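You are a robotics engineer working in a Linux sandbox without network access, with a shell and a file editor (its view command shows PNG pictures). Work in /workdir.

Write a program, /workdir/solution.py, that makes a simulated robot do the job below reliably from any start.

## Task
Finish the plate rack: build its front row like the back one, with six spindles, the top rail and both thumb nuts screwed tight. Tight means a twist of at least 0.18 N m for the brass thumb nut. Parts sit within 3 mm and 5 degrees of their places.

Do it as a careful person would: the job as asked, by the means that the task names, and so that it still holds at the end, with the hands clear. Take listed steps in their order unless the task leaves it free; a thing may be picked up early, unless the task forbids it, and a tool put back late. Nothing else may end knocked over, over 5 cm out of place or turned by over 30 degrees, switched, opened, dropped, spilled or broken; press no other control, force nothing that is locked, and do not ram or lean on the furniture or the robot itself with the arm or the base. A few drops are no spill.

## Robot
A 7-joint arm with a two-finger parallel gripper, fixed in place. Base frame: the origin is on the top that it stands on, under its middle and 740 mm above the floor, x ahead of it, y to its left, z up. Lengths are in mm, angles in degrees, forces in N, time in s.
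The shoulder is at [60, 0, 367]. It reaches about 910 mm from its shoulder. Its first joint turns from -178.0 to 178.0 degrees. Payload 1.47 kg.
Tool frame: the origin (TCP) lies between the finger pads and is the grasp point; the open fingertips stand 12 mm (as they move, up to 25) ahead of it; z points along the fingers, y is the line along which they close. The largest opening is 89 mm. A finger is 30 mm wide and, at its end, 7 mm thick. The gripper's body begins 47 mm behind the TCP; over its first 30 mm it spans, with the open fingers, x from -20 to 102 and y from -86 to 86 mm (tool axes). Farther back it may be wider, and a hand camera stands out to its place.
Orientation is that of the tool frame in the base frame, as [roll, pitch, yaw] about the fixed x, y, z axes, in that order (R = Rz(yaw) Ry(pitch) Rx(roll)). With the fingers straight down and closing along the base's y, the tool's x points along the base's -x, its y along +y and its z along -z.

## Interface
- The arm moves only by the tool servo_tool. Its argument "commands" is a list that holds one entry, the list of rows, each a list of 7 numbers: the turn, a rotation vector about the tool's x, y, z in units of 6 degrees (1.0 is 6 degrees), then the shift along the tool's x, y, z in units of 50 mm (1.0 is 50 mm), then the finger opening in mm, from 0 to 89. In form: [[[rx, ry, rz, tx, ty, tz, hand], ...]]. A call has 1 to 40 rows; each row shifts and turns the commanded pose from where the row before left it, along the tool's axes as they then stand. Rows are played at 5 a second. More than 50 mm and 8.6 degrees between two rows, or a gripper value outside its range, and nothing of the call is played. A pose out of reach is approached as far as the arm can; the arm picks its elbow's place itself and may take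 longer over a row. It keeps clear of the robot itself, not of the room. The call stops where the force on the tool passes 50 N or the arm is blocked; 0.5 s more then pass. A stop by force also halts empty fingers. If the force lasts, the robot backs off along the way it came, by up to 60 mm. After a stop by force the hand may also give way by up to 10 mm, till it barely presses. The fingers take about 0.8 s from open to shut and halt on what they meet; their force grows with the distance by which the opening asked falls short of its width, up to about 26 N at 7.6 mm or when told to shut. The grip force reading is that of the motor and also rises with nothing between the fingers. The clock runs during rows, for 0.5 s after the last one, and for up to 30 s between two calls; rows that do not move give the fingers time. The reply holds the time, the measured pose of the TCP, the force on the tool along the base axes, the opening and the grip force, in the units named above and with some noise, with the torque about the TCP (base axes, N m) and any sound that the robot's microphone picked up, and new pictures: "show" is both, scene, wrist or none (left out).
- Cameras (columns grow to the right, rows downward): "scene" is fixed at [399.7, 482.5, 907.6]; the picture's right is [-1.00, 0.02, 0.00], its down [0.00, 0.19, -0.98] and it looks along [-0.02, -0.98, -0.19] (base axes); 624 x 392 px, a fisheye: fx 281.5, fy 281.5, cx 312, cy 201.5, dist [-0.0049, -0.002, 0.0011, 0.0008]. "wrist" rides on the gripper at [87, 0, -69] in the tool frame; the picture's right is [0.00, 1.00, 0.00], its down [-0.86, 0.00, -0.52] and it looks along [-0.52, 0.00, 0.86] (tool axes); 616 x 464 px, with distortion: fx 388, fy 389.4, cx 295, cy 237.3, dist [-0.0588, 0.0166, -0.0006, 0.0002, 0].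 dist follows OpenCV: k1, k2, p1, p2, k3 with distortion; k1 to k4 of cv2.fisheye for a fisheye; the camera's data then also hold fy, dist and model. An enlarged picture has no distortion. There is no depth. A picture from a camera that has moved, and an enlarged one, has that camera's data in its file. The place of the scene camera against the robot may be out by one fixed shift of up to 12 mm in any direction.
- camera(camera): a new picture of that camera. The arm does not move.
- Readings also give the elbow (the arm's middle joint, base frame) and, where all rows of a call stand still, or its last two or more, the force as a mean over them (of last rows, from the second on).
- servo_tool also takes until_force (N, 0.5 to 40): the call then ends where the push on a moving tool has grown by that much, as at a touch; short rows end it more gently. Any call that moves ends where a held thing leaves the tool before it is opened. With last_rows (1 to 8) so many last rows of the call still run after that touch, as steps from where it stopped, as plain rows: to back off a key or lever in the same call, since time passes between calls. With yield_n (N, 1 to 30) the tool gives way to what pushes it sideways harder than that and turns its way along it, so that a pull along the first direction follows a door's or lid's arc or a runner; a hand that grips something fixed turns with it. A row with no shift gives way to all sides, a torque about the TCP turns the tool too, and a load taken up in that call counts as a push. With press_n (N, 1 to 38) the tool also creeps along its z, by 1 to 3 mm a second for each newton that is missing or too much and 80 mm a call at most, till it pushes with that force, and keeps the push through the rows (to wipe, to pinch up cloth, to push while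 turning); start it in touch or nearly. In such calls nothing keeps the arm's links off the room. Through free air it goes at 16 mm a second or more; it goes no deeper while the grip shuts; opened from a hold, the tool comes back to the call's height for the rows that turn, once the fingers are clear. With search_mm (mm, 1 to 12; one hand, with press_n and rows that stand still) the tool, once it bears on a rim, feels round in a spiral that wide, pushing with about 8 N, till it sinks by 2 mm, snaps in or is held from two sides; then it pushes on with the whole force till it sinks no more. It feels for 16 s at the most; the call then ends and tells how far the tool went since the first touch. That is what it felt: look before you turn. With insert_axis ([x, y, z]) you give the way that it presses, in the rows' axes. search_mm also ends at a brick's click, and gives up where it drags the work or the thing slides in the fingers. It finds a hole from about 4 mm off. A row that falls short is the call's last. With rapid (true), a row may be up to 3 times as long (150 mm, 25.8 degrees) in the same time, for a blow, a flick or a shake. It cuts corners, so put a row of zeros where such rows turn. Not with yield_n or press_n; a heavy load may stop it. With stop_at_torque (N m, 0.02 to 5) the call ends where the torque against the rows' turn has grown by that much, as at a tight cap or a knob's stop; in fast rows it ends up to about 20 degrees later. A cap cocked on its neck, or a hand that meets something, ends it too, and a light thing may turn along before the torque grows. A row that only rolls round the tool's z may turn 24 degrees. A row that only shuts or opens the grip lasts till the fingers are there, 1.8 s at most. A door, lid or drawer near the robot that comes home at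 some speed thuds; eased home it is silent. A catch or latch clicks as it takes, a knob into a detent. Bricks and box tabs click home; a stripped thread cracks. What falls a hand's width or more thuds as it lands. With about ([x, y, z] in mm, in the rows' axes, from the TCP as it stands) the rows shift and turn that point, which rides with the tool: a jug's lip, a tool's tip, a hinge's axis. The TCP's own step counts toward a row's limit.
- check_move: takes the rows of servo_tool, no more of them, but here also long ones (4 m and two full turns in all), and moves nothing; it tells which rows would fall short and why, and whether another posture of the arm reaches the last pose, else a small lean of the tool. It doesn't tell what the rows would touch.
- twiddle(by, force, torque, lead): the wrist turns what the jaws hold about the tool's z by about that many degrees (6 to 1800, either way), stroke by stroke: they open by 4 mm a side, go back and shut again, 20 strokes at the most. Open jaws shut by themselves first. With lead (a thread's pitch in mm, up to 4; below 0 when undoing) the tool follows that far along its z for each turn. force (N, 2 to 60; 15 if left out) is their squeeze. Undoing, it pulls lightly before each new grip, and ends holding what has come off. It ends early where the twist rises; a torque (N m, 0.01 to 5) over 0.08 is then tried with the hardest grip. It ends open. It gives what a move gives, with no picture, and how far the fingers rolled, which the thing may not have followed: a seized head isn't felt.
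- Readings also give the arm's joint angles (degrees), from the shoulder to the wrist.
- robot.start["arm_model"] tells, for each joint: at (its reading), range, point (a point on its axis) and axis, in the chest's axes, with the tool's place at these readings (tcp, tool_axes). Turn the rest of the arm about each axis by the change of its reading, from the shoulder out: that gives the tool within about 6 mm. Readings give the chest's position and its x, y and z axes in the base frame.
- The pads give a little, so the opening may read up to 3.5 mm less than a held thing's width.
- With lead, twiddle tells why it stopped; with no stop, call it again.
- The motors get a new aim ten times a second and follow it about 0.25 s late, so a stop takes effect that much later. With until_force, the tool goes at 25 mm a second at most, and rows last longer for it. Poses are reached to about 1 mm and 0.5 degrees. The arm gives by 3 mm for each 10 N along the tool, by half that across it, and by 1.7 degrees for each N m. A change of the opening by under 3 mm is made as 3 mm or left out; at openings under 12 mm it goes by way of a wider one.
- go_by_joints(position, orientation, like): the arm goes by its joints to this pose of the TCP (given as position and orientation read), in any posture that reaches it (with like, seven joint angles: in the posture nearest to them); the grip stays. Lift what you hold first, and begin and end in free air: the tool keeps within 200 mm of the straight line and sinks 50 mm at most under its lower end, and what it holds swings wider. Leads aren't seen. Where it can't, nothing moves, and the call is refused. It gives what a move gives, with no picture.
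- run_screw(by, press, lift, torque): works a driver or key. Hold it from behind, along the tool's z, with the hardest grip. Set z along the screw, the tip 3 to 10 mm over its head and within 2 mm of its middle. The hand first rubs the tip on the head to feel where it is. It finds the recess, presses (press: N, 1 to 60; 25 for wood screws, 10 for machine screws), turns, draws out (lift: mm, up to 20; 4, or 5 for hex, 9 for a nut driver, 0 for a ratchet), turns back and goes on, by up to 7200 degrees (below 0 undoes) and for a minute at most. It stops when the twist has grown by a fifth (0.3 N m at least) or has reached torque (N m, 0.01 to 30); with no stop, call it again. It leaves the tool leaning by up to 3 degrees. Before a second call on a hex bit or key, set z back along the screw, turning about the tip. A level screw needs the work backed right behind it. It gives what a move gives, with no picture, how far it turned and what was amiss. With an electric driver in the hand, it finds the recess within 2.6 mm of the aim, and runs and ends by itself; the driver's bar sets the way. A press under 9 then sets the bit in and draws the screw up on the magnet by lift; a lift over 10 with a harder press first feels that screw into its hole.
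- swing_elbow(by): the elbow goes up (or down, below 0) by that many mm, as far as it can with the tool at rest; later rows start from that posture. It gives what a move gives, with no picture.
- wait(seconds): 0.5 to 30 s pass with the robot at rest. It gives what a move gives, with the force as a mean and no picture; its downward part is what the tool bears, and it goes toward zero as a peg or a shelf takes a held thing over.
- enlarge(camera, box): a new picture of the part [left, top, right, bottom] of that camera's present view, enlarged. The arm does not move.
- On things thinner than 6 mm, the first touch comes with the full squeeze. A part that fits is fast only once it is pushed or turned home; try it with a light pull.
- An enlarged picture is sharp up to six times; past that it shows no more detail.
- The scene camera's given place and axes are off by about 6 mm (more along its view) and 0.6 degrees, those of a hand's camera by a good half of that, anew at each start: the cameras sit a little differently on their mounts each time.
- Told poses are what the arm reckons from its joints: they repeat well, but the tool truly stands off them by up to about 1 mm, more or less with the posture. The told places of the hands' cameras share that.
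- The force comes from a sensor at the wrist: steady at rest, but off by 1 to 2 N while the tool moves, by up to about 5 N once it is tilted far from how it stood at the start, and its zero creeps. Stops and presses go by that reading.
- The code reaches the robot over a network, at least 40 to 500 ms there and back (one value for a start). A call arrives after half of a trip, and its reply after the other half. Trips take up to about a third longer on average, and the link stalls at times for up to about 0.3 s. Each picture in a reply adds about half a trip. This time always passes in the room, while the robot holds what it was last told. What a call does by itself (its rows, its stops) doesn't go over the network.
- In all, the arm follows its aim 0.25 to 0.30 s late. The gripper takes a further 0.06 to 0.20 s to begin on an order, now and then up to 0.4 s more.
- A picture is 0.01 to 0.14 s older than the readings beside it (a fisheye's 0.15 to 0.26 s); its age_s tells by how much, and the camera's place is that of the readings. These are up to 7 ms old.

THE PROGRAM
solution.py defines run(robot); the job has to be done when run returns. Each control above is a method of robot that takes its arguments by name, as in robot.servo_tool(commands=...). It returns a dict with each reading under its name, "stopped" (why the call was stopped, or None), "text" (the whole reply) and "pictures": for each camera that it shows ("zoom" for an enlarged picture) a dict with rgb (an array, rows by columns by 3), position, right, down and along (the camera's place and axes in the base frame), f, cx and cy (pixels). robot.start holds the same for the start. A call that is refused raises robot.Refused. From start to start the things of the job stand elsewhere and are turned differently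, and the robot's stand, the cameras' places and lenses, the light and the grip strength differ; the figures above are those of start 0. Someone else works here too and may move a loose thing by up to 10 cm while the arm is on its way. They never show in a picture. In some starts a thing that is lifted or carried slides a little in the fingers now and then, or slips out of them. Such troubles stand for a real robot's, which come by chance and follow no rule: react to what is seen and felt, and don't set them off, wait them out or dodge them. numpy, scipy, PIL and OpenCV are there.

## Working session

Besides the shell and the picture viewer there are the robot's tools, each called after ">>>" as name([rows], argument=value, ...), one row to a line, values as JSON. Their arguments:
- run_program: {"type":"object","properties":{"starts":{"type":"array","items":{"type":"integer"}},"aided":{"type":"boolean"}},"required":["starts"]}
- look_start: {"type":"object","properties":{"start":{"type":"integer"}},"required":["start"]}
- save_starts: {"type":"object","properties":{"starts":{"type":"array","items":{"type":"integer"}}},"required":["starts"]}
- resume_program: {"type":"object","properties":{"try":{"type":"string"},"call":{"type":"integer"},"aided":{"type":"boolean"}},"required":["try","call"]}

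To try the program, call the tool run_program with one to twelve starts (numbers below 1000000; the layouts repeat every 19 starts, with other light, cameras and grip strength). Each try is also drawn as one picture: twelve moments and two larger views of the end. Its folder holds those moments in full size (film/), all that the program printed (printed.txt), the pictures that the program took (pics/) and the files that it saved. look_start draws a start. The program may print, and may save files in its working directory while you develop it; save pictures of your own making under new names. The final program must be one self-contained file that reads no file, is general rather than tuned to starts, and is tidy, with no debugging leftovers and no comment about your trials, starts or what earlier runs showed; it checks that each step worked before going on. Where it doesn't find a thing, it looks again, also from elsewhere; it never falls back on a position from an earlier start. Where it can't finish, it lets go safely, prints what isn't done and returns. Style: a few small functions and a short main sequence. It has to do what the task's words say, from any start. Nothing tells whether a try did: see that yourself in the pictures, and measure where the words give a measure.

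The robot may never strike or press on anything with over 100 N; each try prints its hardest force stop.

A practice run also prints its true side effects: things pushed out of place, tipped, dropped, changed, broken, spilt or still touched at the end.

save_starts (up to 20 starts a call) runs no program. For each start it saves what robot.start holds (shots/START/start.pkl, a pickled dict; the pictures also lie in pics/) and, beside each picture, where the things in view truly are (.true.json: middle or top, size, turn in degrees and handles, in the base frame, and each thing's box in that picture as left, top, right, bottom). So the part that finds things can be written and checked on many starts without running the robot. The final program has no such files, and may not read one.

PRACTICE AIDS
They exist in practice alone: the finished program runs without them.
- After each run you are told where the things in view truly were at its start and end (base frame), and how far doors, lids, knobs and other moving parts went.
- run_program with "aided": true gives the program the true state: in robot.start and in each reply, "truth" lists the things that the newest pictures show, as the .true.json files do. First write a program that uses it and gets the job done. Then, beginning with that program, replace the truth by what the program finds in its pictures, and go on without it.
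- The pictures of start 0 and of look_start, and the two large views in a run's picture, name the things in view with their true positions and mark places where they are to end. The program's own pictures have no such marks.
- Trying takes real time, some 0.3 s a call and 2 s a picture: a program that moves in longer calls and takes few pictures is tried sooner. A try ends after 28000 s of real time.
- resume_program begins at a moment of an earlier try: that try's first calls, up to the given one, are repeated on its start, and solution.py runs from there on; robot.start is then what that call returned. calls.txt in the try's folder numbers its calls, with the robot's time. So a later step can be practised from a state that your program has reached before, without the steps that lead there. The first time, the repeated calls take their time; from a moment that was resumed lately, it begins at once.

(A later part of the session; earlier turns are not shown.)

```bash
cd /workdir && ls && ls src dev && wc -l src/*.py dev/dbg.py && cat dev/build.sh && cat src/a_head.py src/b_vision.py
```

```text
__pycache__
dev
pics
runs
shots
solution.py
src
start0
dev:
_resume.py
aided.py
base.py
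build.sh
c_old.py
calls.py
cam.py
data.py
dbg.py
ends.py
exp_drop.py
exp_held.py
exp_probe.py
exp_reach.py
exp_ring.py
finder.py
lg.sh
mont.py
moved.py
old.py
resume.py
show.py
src_v1
src_v2
src_v3
src_v4
t1.py
t10.py
t11.py
t12.py
t13.py
t14.py
t15.py
t16.py
t17.py
t18.py
t19.py
t2.py
t20.py
t21.py
t22.py
t23.py
t3.py
t30.py
t31.py
t32.py
t33.py
t34.py
t35.py
t36.py
t37.py
t38.py
t4.py
t40.py
t41.py
t42.py
t43.py
t44.py
t45.py
t5.py
t6.py
t7.py
t8.py
t9.py
top.pkl
vis.py

src:
a_head.py
b_vision.py
c_parts.py
d_arm.py
e_plan.py
f_steps.py
g_handling.py
h_recovery.py
i_job.py
  129 src/a_head.py
  282 src/b_vision.py
  285 src/c_parts.py
  144 src/d_arm.py
  258 src/e_plan.py
   90 src/f_steps.py
  186 src/g_handling.py
   83 src/h_recovery.py
   80 src/i_job.py
  116 dev/dbg.py
 1653 total
#!/bin/sh
cd /workdir; cat src/*.py "$@" dev/dbg.py > solution.py; python -m py_compile solution.py && wc -l solution.py
"""Finish the plate rack: six spindles, the top rail and two thumb nuts.

Everything is found with the hand camera. The rack's holes and dowel ends locate the rack and
calibrate that camera. Each part is measured just before it is taken and again in the fingers
just before it is fitted. Poses are 4 x 4 matrices in the base frame; mm and degrees throughout.
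"""
from itertools import combinations, product

import cv2
import numpy as np
from scipy import ndimage
from scipy.optimize import least_squares
from scipy.spatial import cKDTree
from scipy.spatial.transform import Rotation

# The kit. The rack's frame has x along the rows, y towards the finished row, z up from the mat.
ROW = np.arange(-105.0, 106.0, 42.0)
FRONT, BACK, POST = -60.0, 60.0, 147.0
BASE_TOP, HOLE_FLOOR, RAIL_TOP, STUD_TIP = 22.0, 4.0, 178.0, 191.0
HOLES = np.array([[x, FRONT, BASE_TOP - 0.5] for x in ROW])
DOWELS = np.array([[x, BACK, RAIL_TOP] for x in ROW])
SPINDLE_LENGTH, RAIL_HEIGHT, NUT_HEIGHT = 172.0, 18.0, 16.0
TABLE, HOLDER_TOP, RAIL_REST = -14.0, 24.0, 10.0
NUT_LEAD_IN, THREAD_PITCH, TIGHT_TORQUE = 7.0, 1.0, 0.27
ATTEMPTS = 6
CLEAR = 245.0  # height of the TCP at which the empty hand passes over the whole kit

# The robot.
SHOULDER = np.array([60.0, 0.0, 367.0])
UPPER_ARM, FOREARM, FOREARM_KINK, WRIST_OFFSET, HAND_LENGTH = 297.7, 351.2, 12.75, 76.0, 247.0
PLINTH = (0.0, 47.0, 0.0), (260.0, 315.0, 100.0)
FINGERTIP = 25.2
CAMERA_TILT = 31.0
UP = np.array([0.0, 0.0, 1.0])


class Trouble(Exception):
    """A step did not work as it should."""


# ---------------------------------------------------------------- geometry

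def pose(position=(0, 0, 0), turn=(0, 0, 0)):
    """A pose from a position and a rotation vector."""
    T = np.eye(4)
    T[:3, :3] = Rotation.from_rotvec(np.radians(turn)).as_matrix()
    T[:3, 3] = position
    return T


def upright(position, yaw):
    return pose(position, (0, 0, yaw))


def pointing_down(position, yaw, lean=0.0):
    """A tool pose with its x towards yaw and the fingers swung that way by lean."""
    return upright(position, yaw) @ pose(turn=(180, 0, 0)) @ pose(turn=(0, lean, 0))


def along(point, direction):
    """A pose at a point with its z along a direction and its y level."""
    return upright(point, heading(direction)) @ pose(turn=(0, 90 - elevation(direction), 0))


def raised(T, height):
    return pose(UP * height) @ T


def backed(T, distance):
    return T @ pose((0, 0, -distance))


def inverse(T):
    return np.linalg.inv(T)


def apply(T, points):
    return np.asarray(points, float) @ T[:3, :3].T + T[:3, 3]


def turn_of(T):
    return np.degrees(Rotation.from_matrix(T[:3, :3]).as_rotvec())


def heading(vector):
    return np.degrees(np.arctan2(vector[..., 1], vector[..., 0]))


def elevation(vector):
    return np.degrees(np.arctan2(vector[2], np.hypot(*vector[:2])))


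def bearing(point):
    return heading(point - SHOULDER)


def radius(point):
    return np.hypot(*(point - SHOULDER)[:2])


def polar(distance, angle, z):
    return apply(upright((*SHOULDER[:2], z), angle), (distance, 0, 0))


def wrapped(angle):
    return (angle + 180) % 360 - 180


def unit(vector):
    return vector / np.maximum(np.linalg.norm(vector, axis=-1, keepdims=True), 1e-9)


def dot(a, b):
    return np.sum(a * b, -1, keepdims=True)


def angle_about(axis, a, b):
    return np.degrees(np.arctan2(dot(np.cross(a, b), axis), dot(a, b)))[..., 0]


def distance(a, b):
    return np.linalg.norm((a - b)[:3, 3])


def in_world(poses, points):
    """Points of a body at each of a stack of its poses."""
    return points @ np.swapaxes(poses[..., :3, :3], -1, -2) + poses[..., None, :3, 3]


# ---------------------------------------------------------------- pictures

class View:
    """A picture of the hand camera, with the camera's corrected pose."""

    def __init__(self, picture, told, correction, opening=np.inf):
        self.rgb = picture["rgb"].astype(np.float32)
        self.light = np.log(self.rgb @ np.float32([0.5, 0.4, 0.1]) + 12)
        self.tint = np.log(cv2.GaussianBlur(self.rgb, (0, 0), 0.7) + 12)
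        self.smooth = cv2.GaussianBlur(self.tint, (0, 0), 0.7)
        self.focal = np.array([picture["f"], picture.get("fy", picture["f"])])
        self.centre = np.array([picture["cx"], picture["cy"]])
        self.dist = np.array(picture.get("dist", np.zeros(5)), float)
        self.told, self.opening = told, opening
        self.pose = told @ correction

    @property
    def eye(self):
        return self.pose[:3, 3]

    def project(self, points):
        local = (np.asarray(points, float) - self.eye) @ self.pose[:3, :3]
        x, y = np.moveaxis(np.clip(local[..., :2] / np.maximum(local[..., 2:], 1e-3), -2, 2), -1, 0)
        k1, k2, p1, p2, k3 = self.dist
        r2 = x * x + y * y
        gain = 1 + r2 * (k1 + r2 * (k2 + r2 * k3))
        bent = np.stack([x * gain + 2 * p1 * x * y + p2 * (r2 + 2 * x * x),
                         y * gain + 2 * p2 * x * y + p1 * (r2 + 2 * y * y)], -1)
        return bent * self.focal + self.centre

    def rays(self, pixels):
        bent = (np.reshape(pixels, (-1, 1, 2)) - self.centre) / self.focal
        flat = cv2.undistortPoints(bent, np.eye(3), self.dist).reshape(-1, 2)
        return np.column_stack([flat, np.ones(len(flat))]) @ self.pose[:3, :3].T

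    def at_height(self, pixels, z):
        rays = self.rays(pixels)
        return self.eye + rays * ((z - self.eye[2]) / np.minimum(rays[:, 2:], -0.01))

    def scale(self, points):
        """Pixels for each mm at these points."""
        return self.focal[0] / np.maximum((points - self.eye) @ self.pose[:3, 2], 1.0)

    def contains(self, pixels):
        """Whether pixels lie in the picture and clear of the fingers."""
        x, y = np.moveaxis((pixels - self.centre) / self.focal, -1, 0)
        inside = np.all((pixels > 2) & (pixels < np.array(self.light.shape[::-1]) - 3), -1)
        beside = abs(x) - self.opening / 250
        return inside & ((y < 0.1) | (beside < 0) | (beside > 0.05 + 0.8 * y))

    def sample(self, layer, points):
        return read(layer, self.project(points))


def read(layer, pixels):
    """The values of an image at a two-dimensional array of pixels."""
    return cv2.remap(layer, pixels.astype(np.float32), None, cv2.INTER_LINEAR,
                     borderMode=cv2.BORDER_REPLICATE)


def grid(xs, ys, z=0.0):
    x, y = np.meshgrid(xs, ys)
    return np.stack([x, y, np.full(x.shape, float(z))], -1)


def peaks(score, spacing, floor):
    """The indices of the local maxima of an array, best first."""
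    found = np.argwhere((score == ndimage.maximum_filter(score, spacing)) & (score > floor))
    return found[np.argsort(-score[tuple(found.T)])]


def stand_out(layer, inside, around):
    """How much higher a layer is under one mask than under another, at each place."""
    return cv2.filter2D(layer, -1, np.float32(inside / inside.sum() - around / around.sum()))


# ---------------------------------------------------------------- round marks: holes and dowel ends

def blobs(view, sign):
    """Pixels and radii of the dark (sign -1) or light (sign 1) round spots in a picture."""
    sigmas = 2 * 1.3 ** np.arange(8)
    roundness = []
    for sigma in sigmas:
        smooth = cv2.GaussianBlur(-sign * view.light, (0, 0), sigma)
        xx, yy, xy = (cv2.Sobel(smooth, -1, *order) / 4 for order in ((2, 0), (0, 2), (1, 1)))
        roundness.append(sigma ** 2 * ((xx + yy) / 2 - np.hypot((xx - yy) / 2, xy)))
    found = peaks(np.array(roundness), (5, 7, 7), 0.05)[:120]
    return found[:, :0:-1].astype(float), 1.41 * sigmas[found[:, 0]]


def level_rows(view, pixels, radii):
    """The two ends of every level row of six spots that has the spindles' spacing and size."""
    rays = view.rays(pixels)
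    drop = np.maximum(-rays[:, 2], 0.05)
    spots, sizes = rays[:, :2] / drop[:, None], radii / view.focal[0] / drop
    a, b = np.triu_indices(len(spots), 1)
    depth = np.ptp(ROW) / np.maximum(np.linalg.norm(spots[a] - spots[b], axis=1), 1e-6)
    between = spots[a, None] + np.linspace(0.2, 0.8, 4)[:, None] * (spots[b] - spots[a])[:, None]
    misses = cKDTree(spots).query(between)[0] * depth[:, None]
    good = (((misses < 3).sum(1) >= 3) & (depth > 90) & (depth < 900)
            & (abs(sizes[a] * depth - 6.5) < 3.5) & (abs(sizes[b] * depth - 6.5) < 3.5))
    return [[view.eye + d * np.append(spots[k], -1) for k in (i, j)]
            for i, j, d in zip(a[good], b[good], depth[good])]


def spot_rack(view):
    """The likeliest pose of the rack in a picture, and how many of its twelve marks agree."""
    kinds = [(marks, *blobs(view, sign)) for marks, sign in ((HOLES, -1), (DOWELS, 1))]
    kinds = [kind for kind in kinds if len(kind[1]) >= 5]

    def agreement(rack):
        total = 0.0
        for marks, pixels, _ in kinds:
            marks = apply(rack, marks)
            misses = cKDTree(view.at_height(pixels, marks[0, 2])).query(marks)[0]
            total += np.maximum(0, 1 - (misses / 12) ** 2).sum()
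        return total

    guesses = [upright((a + b) / 2, heading(b - a) + flip) @ pose(-marks.mean(0))
               for marks, pixels, radii in kinds
               for a, b in level_rows(view, pixels, radii) for flip in (0, 180)]
    return max(((g, agreement(g)) for g in guesses), key=lambda g: g[1], default=(None, 0.0))


def find_disc(view, near, size, sign, reach):
    """The middle of a level dark or light disc of radius size within reach of a point, or None."""
    step = 0.5
    span = np.arange(-int((reach + 1.6 * size) / step), int((reach + 1.6 * size) / step) + 1) * step
    patch = grid(span, span)
    away = np.linalg.norm(patch, axis=-1)
    score = stand_out(sign * view.sample(view.light, near + patch), away < 0.9 * size,
                      (away > 1.1 * size) & (away < 1.45 * size))
    middle = near + patch.reshape(-1, 3)[np.argmax(np.where(away <= reach, score, -9))]
    spokes, radii = circle(1.0, count=40)[0], np.linspace(0.55, 1.45, 37) * size
    terms = np.column_stack([spokes[:, :2], np.ones(len(spokes))])
    for _ in range(2):
        profiles = sign * view.sample(view.light, middle + spokes[:, None] * radii[:, None])
        fall = -ndimage.gaussian_filter1d(profiles, 2, order=1, mode="nearest")
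        steepest = np.maximum(fall - 0.6 * fall.max(1, keepdims=True), 1e-9)
        rim, weight = steepest @ radii / steepest.sum(1), np.ones(len(spokes))
        for _ in range(5):
            dx, dy, found_size = np.linalg.lstsq(terms * weight[:, None], rim * weight, rcond=None)[0]
            error = rim - terms @ (dx, dy, found_size)
            weight = 1 / np.hypot(1, error / 0.25)
        middle = middle + (dx, dy, 0)
    clear = (abs(error) < 0.7) & (profiles[:, :8].mean(1) - profiles[:, -8:].mean(1) > 0.2)
    whole = view.contains(view.project(middle + size * spokes)).all()
    return middle if whole and clear.mean() > 0.8 and abs(found_size / size - 1) < 0.2 else None


def sighting(view, rack):
    """A view, the rack's marks that it shows near their places, and their pixels."""
    pairs = [(mark, find_disc(view, apply(rack, mark), size, sign, 8))
             for marks, size, sign in ((HOLES, 6.0, -1), (DOWELS, 5.4, 1)) for mark in marks]
    pairs = np.reshape([pair for pair in pairs if pair[1] is not None], (-1, 2, 3))
    return view, pairs[:, 0], view.project(pairs[:, 1])


def calibrate(sightings, correction, rack, freedom):
    """The camera's correction and the rack's pose that fit the sightings best, and the misfit.

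    freedom is how far the camera and the rack's height may be off."""
    def unpack(x):
        return correction @ pose(x[:3], x[3:6]), rack @ upright((*x[7:9], x[6]), x[9])

    def misfit(x):
        correction, placed = unpack(x)
        errors = [x[:7] * (1, 1, 1, 1, 1, 1, 0.1) / freedom]
        for view, marks, pixels in sightings:
            view.pose = view.told @ correction
            points = apply(placed, marks)
            errors.append(((view.project(points) - pixels) / view.scale(points)[:, None]).ravel())
        return np.concatenate(errors)

    best = least_squares(misfit, np.zeros(10), loss="soft_l1", f_scale=0.3)
    return *unpack(best.x), np.median(abs(best.fun[7:]))


# ---------------------------------------------------------------- outlines of the parts
# An outline is a pair of arrays in the part's frame: points, and the directions along it there.

def circle(size, centre=(0, 0, 0), count=24, towards=0.0, arc=360.0):
    angles = np.radians(towards + arc * ((np.arange(count) + 0.5) / count - 0.5))
    spokes = np.column_stack([np.cos(angles), np.sin(angles), np.zeros(count)])
    return centre + size * spokes, np.cross(UP, spokes)


def line(start, end, count):
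    return np.linspace(start, end, count), np.tile(unit(np.subtract(end, start, dtype=float)), (count, 1))


def joined(*outlines):
    return tuple(np.concatenate(arrays) for arrays in zip(*outlines))


def rectangle(length, width, z, counts):
    corners = np.array([(x * length / 2, y * width / 2, z) for x, y in ((-1, -1), (1, -1), (1, 1), (-1, 1))])
    return joined(*(line(a + 2 * unit(b - a), b - 2 * unit(b - a), count)
                    for a, b, count in zip(corners, np.roll(corners, -1, 0), 2 * counts)))


def flanks(eye, size, low, high, count):
    """The two edges of an upright cylinder as they are seen from eye."""
    side = size * unit(np.cross(UP, eye))
    return joined(*(line(s * side + UP * low, s * side + UP * high, count) for s in (-1, 1)))


def across(view, poses, outline):
    """The pixels of an outline at each of the poses, and steps of one mm across it there."""
    points = in_world(poses, outline[0])
    pixels = view.project(points)
    tangent = unit(view.project(in_world(poses, outline[0] + 0.1 * outline[1])) - pixels)
    return pixels, tangent[..., ::-1] * (1, -1) * view.scale(points)[..., None]


def edge_support(view, poses, outline, width):
    """For each pose, from 0 to 1: how clearly the picture has edges along the outline, within width."""
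    support = []
    for batch in np.array_split(poses, len(poses) // 4000 + 1):
        pixels, steps = across(view, batch, outline)
        over, along = (np.linalg.norm(read(view.smooth, pixels + step) - read(view.smooth, pixels - step), axis=-1)
                       for step in (width * steps, width * steps[..., ::-1] * (1, -1)))
        support.append(np.mean(np.maximum(over - along, 0) / (over + 0.08) * view.contains(pixels), -1))
    return np.concatenate(support)


def nearest_edges(view, T, outline, reach):
    """For each point of an outline: the pixel of the clearest edge nearby, the way across, a weight."""
    (pixels,), (steps,) = across(view, T[None], outline)
    offsets = np.linspace(-1.5 * reach, 1.5 * reach, 61)
    profiles = read(view.rgb, pixels[:, None] + steps[:, None] * offsets[:, None])
    blur = max(2.0, 0.6 / (view.scale(apply(T, outline[0].mean(0))) * (offsets[1] - offsets[0])))
    slope = np.linalg.norm(ndimage.gaussian_filter1d(profiles, blur, 1, order=1, mode="nearest"), axis=-1)
    best = np.argmax(slope * np.exp(-0.5 * (offsets / reach) ** 2), 1)[:, None]
    height = np.take_along_axis(slope, best, 1)
    crest = np.maximum(slope - 0.7 * height, 1e-9) * (abs(np.arange(61) - best) <= 2 * blur)
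    contrast = 2.5 * blur * height[:, 0] / (2 * profiles.mean((1, 2)) + 40)
    weight = contrast ** 2 / (contrast ** 2 + 0.06 ** 2) * view.contains(pixels)
    found = pixels + steps * (crest @ offsets / crest.sum(1))[:, None]
    return found, steps / (np.sum(steps ** 2, 1, keepdims=True) + 1e-9), weight


def fit_outline(views, shape, guess, freedom, reach=1.5):
    """The pose near guess at which shape(eye) lies on the pictures' edges, and the share that does.

    freedom tells how far the part may be off along and about each of its own axes."""
    outlines = [shape(apply(inverse(guess), view.eye)) for view in views]
    x = np.zeros(6)

    def placed(x):
        return guess @ pose(*(x * freedom).reshape(2, 3))

    def gaps(x, edges):
        return np.concatenate([np.sum((view.project(apply(placed(x), outline[0])) - found) * way, 1)
                               for view, outline, (found, way, _) in zip(views, outlines, edges)])

    for within in (reach, 0.6 * reach, 0.4 * reach):
        edges = [nearest_edges(view, placed(x), outline, within) for view, outline in zip(views, outlines)]
        weight = np.concatenate([edge[2] for edge in edges])
        for _ in range(4):
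            gap = gaps(x, edges)
            slopes = np.column_stack([(gaps(x + d, edges) - gap) / 0.01 for d in 0.01 * np.eye(6)])
            trust = weight / (1 + (gap / (0.3 * within)) ** 2) / 0.4 ** 2
            x = x - np.linalg.solve(slopes.T * trust @ slopes + np.eye(6), slopes.T * trust @ gap + x)
    seen = sum(view.contains(view.project(apply(placed(x), o[0]))).sum() for view, o in zip(views, outlines))
    return placed(x), np.sum(weight * (abs(gaps(x, edges)) < 0.3 * reach)) / max(seen, 20)


def refit(views, shape, guess, others, freedom, reach=2.0):
    """As fit_outline, but where that fits poorly it also tries the likeliest of some other poses."""
    best, share = fit_outline(views, shape, guess, freedom, reach)
    if share > 0.75:
        return best, share
    support = sum(edge_support(view, others, shape(apply(inverse(guess), view.eye)), 1.0) for view in views)
    ends, fits = in_world(others, shape(UP)[0][::10]), [(best, share, 0.12)]
    for _ in range(6):
        k = np.argmax(support)
        fits.append((*fit_outline(views, shape, others[k], freedom, reach), 0.0))
        support[abs(ends - ends[k]).max((1, 2)) < 5] = 0
    return max(fits, key=lambda fit: fit[1] + fit[2])[:2]
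```

```bash
cd /workdir && cat src/c_parts.py
```

```text
# ---------------------------------------------------------------- the kinds of part
# Each has its frame in the middle of its underside. masks(|x|, |y|) are the part and its
# surroundings seen from above, hue is what sets it off, grips are poses of the tool on it,
# sink is how far it goes down into its place, and pushes are the forces tried there.
# A fallen one is tried in each of its tumbles, and is pinched at one of its waists.

IN_HAND = (1.5, 1, 1.5, 0.4, 1, 0.2)


def slides(xs, zs, turns):
    """The ways in which a part may have moved between the pads, in the tool's frame."""
    return np.reshape(np.array([pose((x, 0, z)) for x in xs for z in zs])[:, None]
                      @ [pose(turn=(0, turn, 0)) for turn in turns], (-1, 4, 4))


def pinch(x, low, lean, roll=0):
    """A tool pose on a part, with the lowest corner of the fingertips at the height low."""
    corner = 15 * abs(np.sin(np.radians(lean))) + 26 * abs(np.sin(np.radians(roll)))
    return (pose((x, 0, 9), (roll, 0, 0)) @ pointing_down(UP * (low + corner - 9), 0, lean)
            @ pose((0, 0, -FINGERTIP)))


class Holder:
    size, hue, contrast, turns = (36.3, 36.3, HOLDER_TOP), (0.5, 0, 0.5), 0.4, (0,)

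    @staticmethod
    def masks(x, y):
        return (np.maximum(x, y) < 15) & (np.hypot(x, y) > 9), abs(np.maximum(x, y) - 24) < 4

    @staticmethod
    def outline(eye):
        return rectangle(*Holder.size, [7, 7])


class Spindle:
    name, size, opening, hover = "spindle", (12.0, 12.0, SPINDLE_LENGTH), 30.0, 66.0
    sink = BASE_TOP - HOLE_FLOOR
    grips = [pointing_down(UP * SPINDLE_LENGTH, 0, lean) @ pose((max(lean, 0) / 4 - 4, 0, 16))
             for lean in (0, 12, -12, 24, -24)]
    symmetry, stand_off = range(0, 360, 15), (0, 14, 32)
    put_turns = [side + turn for side in (-90, 90) for turn in (-30, 30, -45, 45)]
    count, pushes, waists = 6, (5, 12), (160, 140, 115, 86)
    tumbles = slides((0, -5, 5), (0, -7, 7), (0, -3, 3))

    @staticmethod
    def socket(eye):
        return circle(6.2, UP * (Spindle.sink - 0.5), 32)

    @staticmethod
    def end(eye, z=SPINDLE_LENGTH):
        """The edges of a chamfered end that can be seen from eye."""
        outward = 1 if z else -1
        facing = (eye[2] - z) * outward / (np.hypot(*eye[:2]) + 1)
        arc = 2 * np.degrees(np.arccos(np.clip(-0.64 * facing, -1, 1)))
        face = circle(4.4, (0, 0, z), 20, heading(eye), 360 if facing > 0.15 else arc)
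        shoulder = circle(6.0, (0, 0, z - 2.5 * outward), 16, heading(eye), max(arc, 160))
        return joined(face, shoulder) if arc > 60 else shoulder

    @staticmethod
    def outline(eye):
        return joined(flanks(eye, 6.0, 4, SPINDLE_LENGTH - 4, 20), Spindle.end(eye), Spindle.end(eye, 0))


class Rail:
    name, size, opening, hover = "top rail", (330.0, 28.0, RAIL_HEIGHT), 35.0, 80.0
    count, pushes, sink = 1, (5, 12, 20), STUD_TIP - RAIL_TOP + RAIL_HEIGHT
    hue, contrast, turns = (1, -2, 1), 0.08, range(-90, 90, 3)
    grips = [pinch(x, low, lean, side * roll) for x in (0, -42, 42) for lean in (0, 12, -12, 24, -24, 36)
             for low, roll in ((-7, 0), (2, 0), (-3, 5), (3, 8.5), (-7, 16), (1.5, 16))
             for side in ((1, -1) if roll else (1,))]
    symmetry = put_turns = (0, 180)
    stand_off = (0, 0, 53)
    tumbles = [pose(UP * z, (roll, pitch, 0)) for z in (0, -9) for roll in (0, -25, 25) for pitch in (0, -4, 4)]
    slides = slides(range(-20, 21, 2), range(-2, 21, 2), range(-20, 21, 1))

    @staticmethod
    def masks(x, y):
        return (x < 163) & (y < 12), (x < 180) & (y < 25) & ((x > 167) | (y > 17))

    @staticmethod
    def outline(eye):
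        edges = [rectangle(*Rail.size, [34, 6])]
        for top in grid(ROW, 0, RAIL_HEIGHT)[0]:
            slope = elevation(eye - top)
            edges += [circle(8.4, top, 12)] * int(slope > 20)
            edges += [circle(6.4, top - 2 * UP, 12, heading(top - eye), 360 if slope > 55 else 170)] * int(slope > 30)
        return joined(*edges)


class Nut:
    name, size, opening, hover, sink = "thumb nut", (25.0, 25.0, NUT_HEIGHT), 42.0, 60.0, NUT_LEAD_IN
    hue, contrast, turns = (0, 1, -1), 0.33, (0,)
    grips = [pinch(0, 2, lean) for lean in (0, 12, -12, 24, -24, 33)]
    symmetry = put_turns = range(0, 360, 15)
    stand_off = (-13, 0, 29)
    count, pushes, waists = 2, (5, 12), (10.5,)
    tumbles = [upright((0, 0, 0), yaw) @ pose(turn=(0, tilt, 0))
               for tilt, step in ((0, 360), (38, 45), (90, 30), (140, 45), (180, 360)) for yaw in range(0, 360, step)]
    slides = slides(np.arange(-12, 13, 1.5), np.arange(-3, 14, 1.5), range(-30, 31, 6))

    @staticmethod
    def masks(x, y):
        return abs(np.hypot(x, y) - 8) < 4, abs(np.hypot(x, y) - 18) < 4

    @staticmethod
    def socket(eye):
        return joined(circle(2.1, UP * NUT_LEAD_IN, 16), flanks(eye, 2.9, -4, NUT_LEAD_IN - 1.5, 8))

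    @staticmethod
    def outline(eye):
        slope = elevation(eye - UP * 10)
        face, far, near = (NUT_HEIGHT, 15.2, 5.2) if slope > 0 else (0, 5.8, 15.8)
        edges = [(circle(12.5, UP * far, 16, heading(-eye), 180), True),
                 (circle(12.4, UP * (near if np.hypot(*eye[:2]) > 12 else far), 10, heading(eye), 120), True),
                 (circle(3.3, UP * face, 16), abs(slope) > 18),
                 (circle(7.5, UP * 0, 10, heading(eye), 150), slope < 18),
                 (flanks(eye, 12.5, 7, 14, 4), abs(slope) < 18)]
        return joined(*(edge for edge, seen in edges if seen))


# ---------------------------------------------------------------- finding parts that lie level

MAP = grid(*[np.arange(-270, 271, 1.5)] * 2)


def top_view(views, frame, hue):
    """A map of a hue on a level plane; the median of the views hides what stands higher."""
    pixels = [view.project(apply(frame, MAP)) for view in views]
    maps = np.ma.array([read(view.tint @ np.float32(hue), p) for view, p in zip(views, pixels)],
                       mask=[~view.contains(p) for view, p in zip(views, pixels)])
    merged = np.ma.median(maps, 0)
    return np.float32(merged.filled(np.ma.median(merged)))


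def spots(views, frame, kind):
    """Rough poses, and their contrasts, of things of a kind's hue and size on the plane of a frame."""
    layer, scores = top_view(views, raised(frame, kind.size[2]), kind.hue), []
    for turn in kind.turns:
        inside, around = kind.masks(*np.moveaxis(abs(apply(upright((0, 0, 0), -turn), MAP)), -1, 0)[:2])
        window = ndimage.find_objects(np.uint8(around))[0]
        scores.append(stand_out(layer, inside[window], around[window]))
    return [(frame @ upright(MAP[i, j], kind.turns[k]), scores[k][i, j])
            for k, i, j in peaks(np.array(scores), (99, 15, 15), kind.contrast)[:12]]


def find_level(views, frame, kind):
    """The poses of the things of a kind that stand on the plane of a frame, clearest first."""
    fits = [(*fit_outline(views, kind.outline, T, (3, 3, 0.2, 0.1, 0.1, 3), 3), contrast)
            for T, contrast in spots(views, frame, kind)]
    log('level', kind.__name__, [(round(float(s), 2), round(float(c), 2)) for _, s, c in fits[:5]])
    return [T for T, support, contrast in sorted(fits, key=lambda fit: -fit[1] * fit[2]) if support > 0.5]


# ---------------------------------------------------------------- finding a spindle in the fingers

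def swung(spindle, angles):
    """Poses of a spindle that has swung about its top."""
    top = pose(UP * SPINDLE_LENGTH)
    return spindle @ top @ [pose(turn=(0, angle, 0)) for angle in angles] @ inverse(top)


def end_support(view, poses, z):
    """For each pose: how well it shows a spindle's end at z, with plain maple leading up to it."""
    eye = apply(inverse(poses[len(poses) // 2]), view.eye)
    side = 6 * unit(eye * (1, 1, 0)) + UP * abs(z - np.arange(4.0, 20))[:, None]
    colours = view.sample(view.tint, in_world(poses, side))
    warmth = np.clip(np.min(colours[..., 0] - colours[..., 2], 1) / 0.3, 0, 1)
    plain = 1 / (1 + (np.max(abs(np.diff(colours[..., 0])), 1) / 0.25) ** 2)
    return edge_support(view, poses, Spindle.end(eye, z), 0.45) * warmth * plain


def top_pattern(view, spindle):
    """The edges round a held spindle's top, to tell by whether it has moved since another picture."""
    top, patch = apply(spindle, UP * SPINDLE_LENGTH), grid(np.arange(-4, 4, 0.25), np.arange(-9, 5, 0.25))
    light = read(view.light, view.project(top) + view.scale(top) * patch[..., :2])
    slope = ndimage.gaussian_filter(light, (1.5, 2), order=(1, 0), mode="nearest").ravel()
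    return np.sqrt(abs(slope - np.median(slope)))


def top_support(view, spindle, moves):
    return np.max([end_support(view, spindle @ moves @ inverse(spindle) @ T, SPINDLE_LENGTH)
                   for T in swung(spindle, (0, -10, 10, -20, 20))], 0)


def follow_top(view, spindle):
    """The spindle, slid along itself to where the picture shows its top."""
    moves = slides(range(-6, 7, 2), -np.arange(-4, 46, 0.4), [0])
    rows = view.project(in_world(spindle @ moves, UP[None] * SPINDLE_LENGTH))[:, 0, 1]
    top, aside = apply(spindle, UP * SPINDLE_LENGTH), abs(moves[:, 0, 3])
    unmoved = abs(rows - view.project(top)[1]) < 1.5 * view.scale(top)
    best = np.argmax(top_support(view, spindle, moves) * (1 - aside / 30) * np.where(unmoved, 1.3, 1))
    return spindle if unmoved[best] else spindle @ moves[np.argmin(abs(rows - rows[best]) + 99 * aside)]


def follow_tip(views, spindle):
    """The spindle, swung to where the last picture shows its tip, and how well that fits."""
    poses, view = swung(spindle, np.arange(-35, 35, 0.15)), views[-1]
    eye = apply(inverse(spindle), view.eye)
    before, beyond = (edge_support(view, poses, flanks(eye, 6, *span, 6), 0.8) for span in ((3, 30), (-30, -6)))
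    support = end_support(view, poses, 0) * (before - beyond / 2)
    fits = [(*fit_outline(views, Spindle.outline, poses[k], IN_HAND, 1.2), support[k])
            for k, in peaks(support, 15, 0)[:4]]
    return max(fits, key=lambda fit: fit[1] + fit[2], default=(spindle, 0.0))[:2]


# ---------------------------------------------------------------- finding parts that have fallen

def strips(view):
    """Pairs of straight edges side by side: the plane midway between, and where a spindle would show so."""
    ends = cv2.createLineSegmentDetector().detect(cv2.normalize(view.light, None, 0, 255, cv2.NORM_MINMAX, cv2.CV_8U))[0]
    ends = np.reshape([] if ends is None else ends, (-1, 2, 2))
    ends = ends[(np.linalg.norm(ends[:, 1] - ends[:, 0], axis=1) > 22) & view.contains(ends).any(1)]
    rays = unit(view.rays(ends)).reshape(-1, 2, 3)
    normals, lengths = unit(np.cross(rays[:, 0], rays[:, 1])), np.linalg.norm(rays[:, 0] - rays[:, 1], axis=1)
    short, long = np.nonzero(lengths[:, None] < lengths)
    middles = unit(rays.sum(1))
    widths, level = dot(middles[short], normals[long]), dot(normals[short], normals[long])
    good = ((abs(abs(widths[:, 0]) - 0.04) < 0.02) & (abs(level[:, 0]) > 0.99)
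            & (np.linalg.norm(middles[short] - middles[long], axis=1) < lengths[long] / 2 + 0.03))
    places = view.eye + 12 / abs(widths + 1e-9) * (middles[short] - widths / 2 * normals[long])
    return unit(normals[long] + level * normals[short])[good], places[good]


def rods(views):
    """A point and the direction of each rod that is as thick as a spindle in two views."""
    found = []
    for (a, (normals, places)), (b, (others, there)) in combinations([(v, strips(v)) for v in views], 2):
        stretch = dot(others, b.eye - a.eye) / (others @ (places - a.eye).T)
        points, ways = a.eye + stretch[..., None] * (places - a.eye), np.cross(others[:, None], normals)
        good = ((abs(stretch - 1) < 0.2) & (np.linalg.norm(ways, axis=-1) > 0.15)
                & (np.linalg.norm(np.cross(points - there[:, None], unit(ways)), axis=-1) < 80)
                & (np.linalg.norm(points - there[:, None], axis=-1) < 150))
        found += zip(points[good], unit(ways[good]))
    return found


def spot_spindles(views, boxes):
    """The middles of what may be spindles, lying in any way outside the known boxes, and their scores."""
    guesses, window = [], np.r_[-np.ones(9), np.ones(86), -np.ones(9)] / 86
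    for point, way in rods(views):
        if crowding(point[None], 0, 3, boxes) > 0:
            continue
        poses = along(point, way * np.sign(way[2] + 1e-9)) @ slides([0], range(-190, 191, 2), [0])
        edges = [flanks(apply(inverse(poses[0]), view.eye), 6, 0, 1, 1) for view in views]
        sides = [np.min([edge_support(view, poses, (points[[k]], ways[[k]]), 1.2) for k in (0, 1)], 0)
                 for view, (points, ways) in zip(views, edges)]
        score = np.convolve(np.sort(sides, 0)[-3:].mean(0), window, "valid")
        guesses.append((poses[np.argmax(score) + 9], score.max()))
    found = []
    for guess, score in sorted(guesses, key=lambda guess: -guess[1])[:20]:
        spindle, share = fit_outline(views, Spindle.outline, guess, (3, 3, 5, 2, 2, 0.01), 2.5)
        found += [(middle_of(Spindle, spindle), share * score)] if share * score > 0.15 else []
    return found


def spot_fallen(views, frame, kind, boxes):
    """The middles of what may be parts of a kind round a frame on the mat, likeliest first."""
    if kind is Spindle:
        found = spot_spindles(views, boxes)
    else:
        found = [(raised(T, kind.size[2]), contrast) for z in (-5, 2, 9, 17, 25, 33, 186, 196)
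                 for T, contrast in spots(views, raised(frame, z - kind.size[2]), kind)]
    return [T for T, _ in sorted(found, key=lambda spot: -spot[1])]


def middle_of(kind, part):
    return part @ pose(UP * kind.size[2] / 2)


def fit_fallen(views, kind, middle):
    """The pose in which a part fits the views best near a guess at its middle, and the share that fits."""
    def settle(middle, turns):
        part = middle @ pose(-UP * kind.size[2] / 2)
        for reach in (4.0, 1.5):
            part, share = fit_outline(views, kind.outline, part, (4, 4, 4, turns, turns, 3 * (kind is Rail) + 0.01), reach)
        return part, share

    for _ in range(2):
        part, share = max((settle(middle @ T, 12 if kind is Nut else 3) for T in kind.tumbles), key=lambda fit: fit[1])
        middle = middle_of(kind, part)
    level = settle(pose(middle[:3, 3], (0, 0, heading(middle[:3, 0]))) @ pose(turn=(180 * (middle[2, 2] < 0), 0, 0)), 0.01)
    log('fallen', kind.name, round(share, 2), round(level[1], 2), 'tilt', round(90 - elevation(part[:3, 2]), 1), truth_off(kind, part))
    return level if level[1] > share - 0.05 and abs(part[2, 2]) > 0.98 else (part, share)
```

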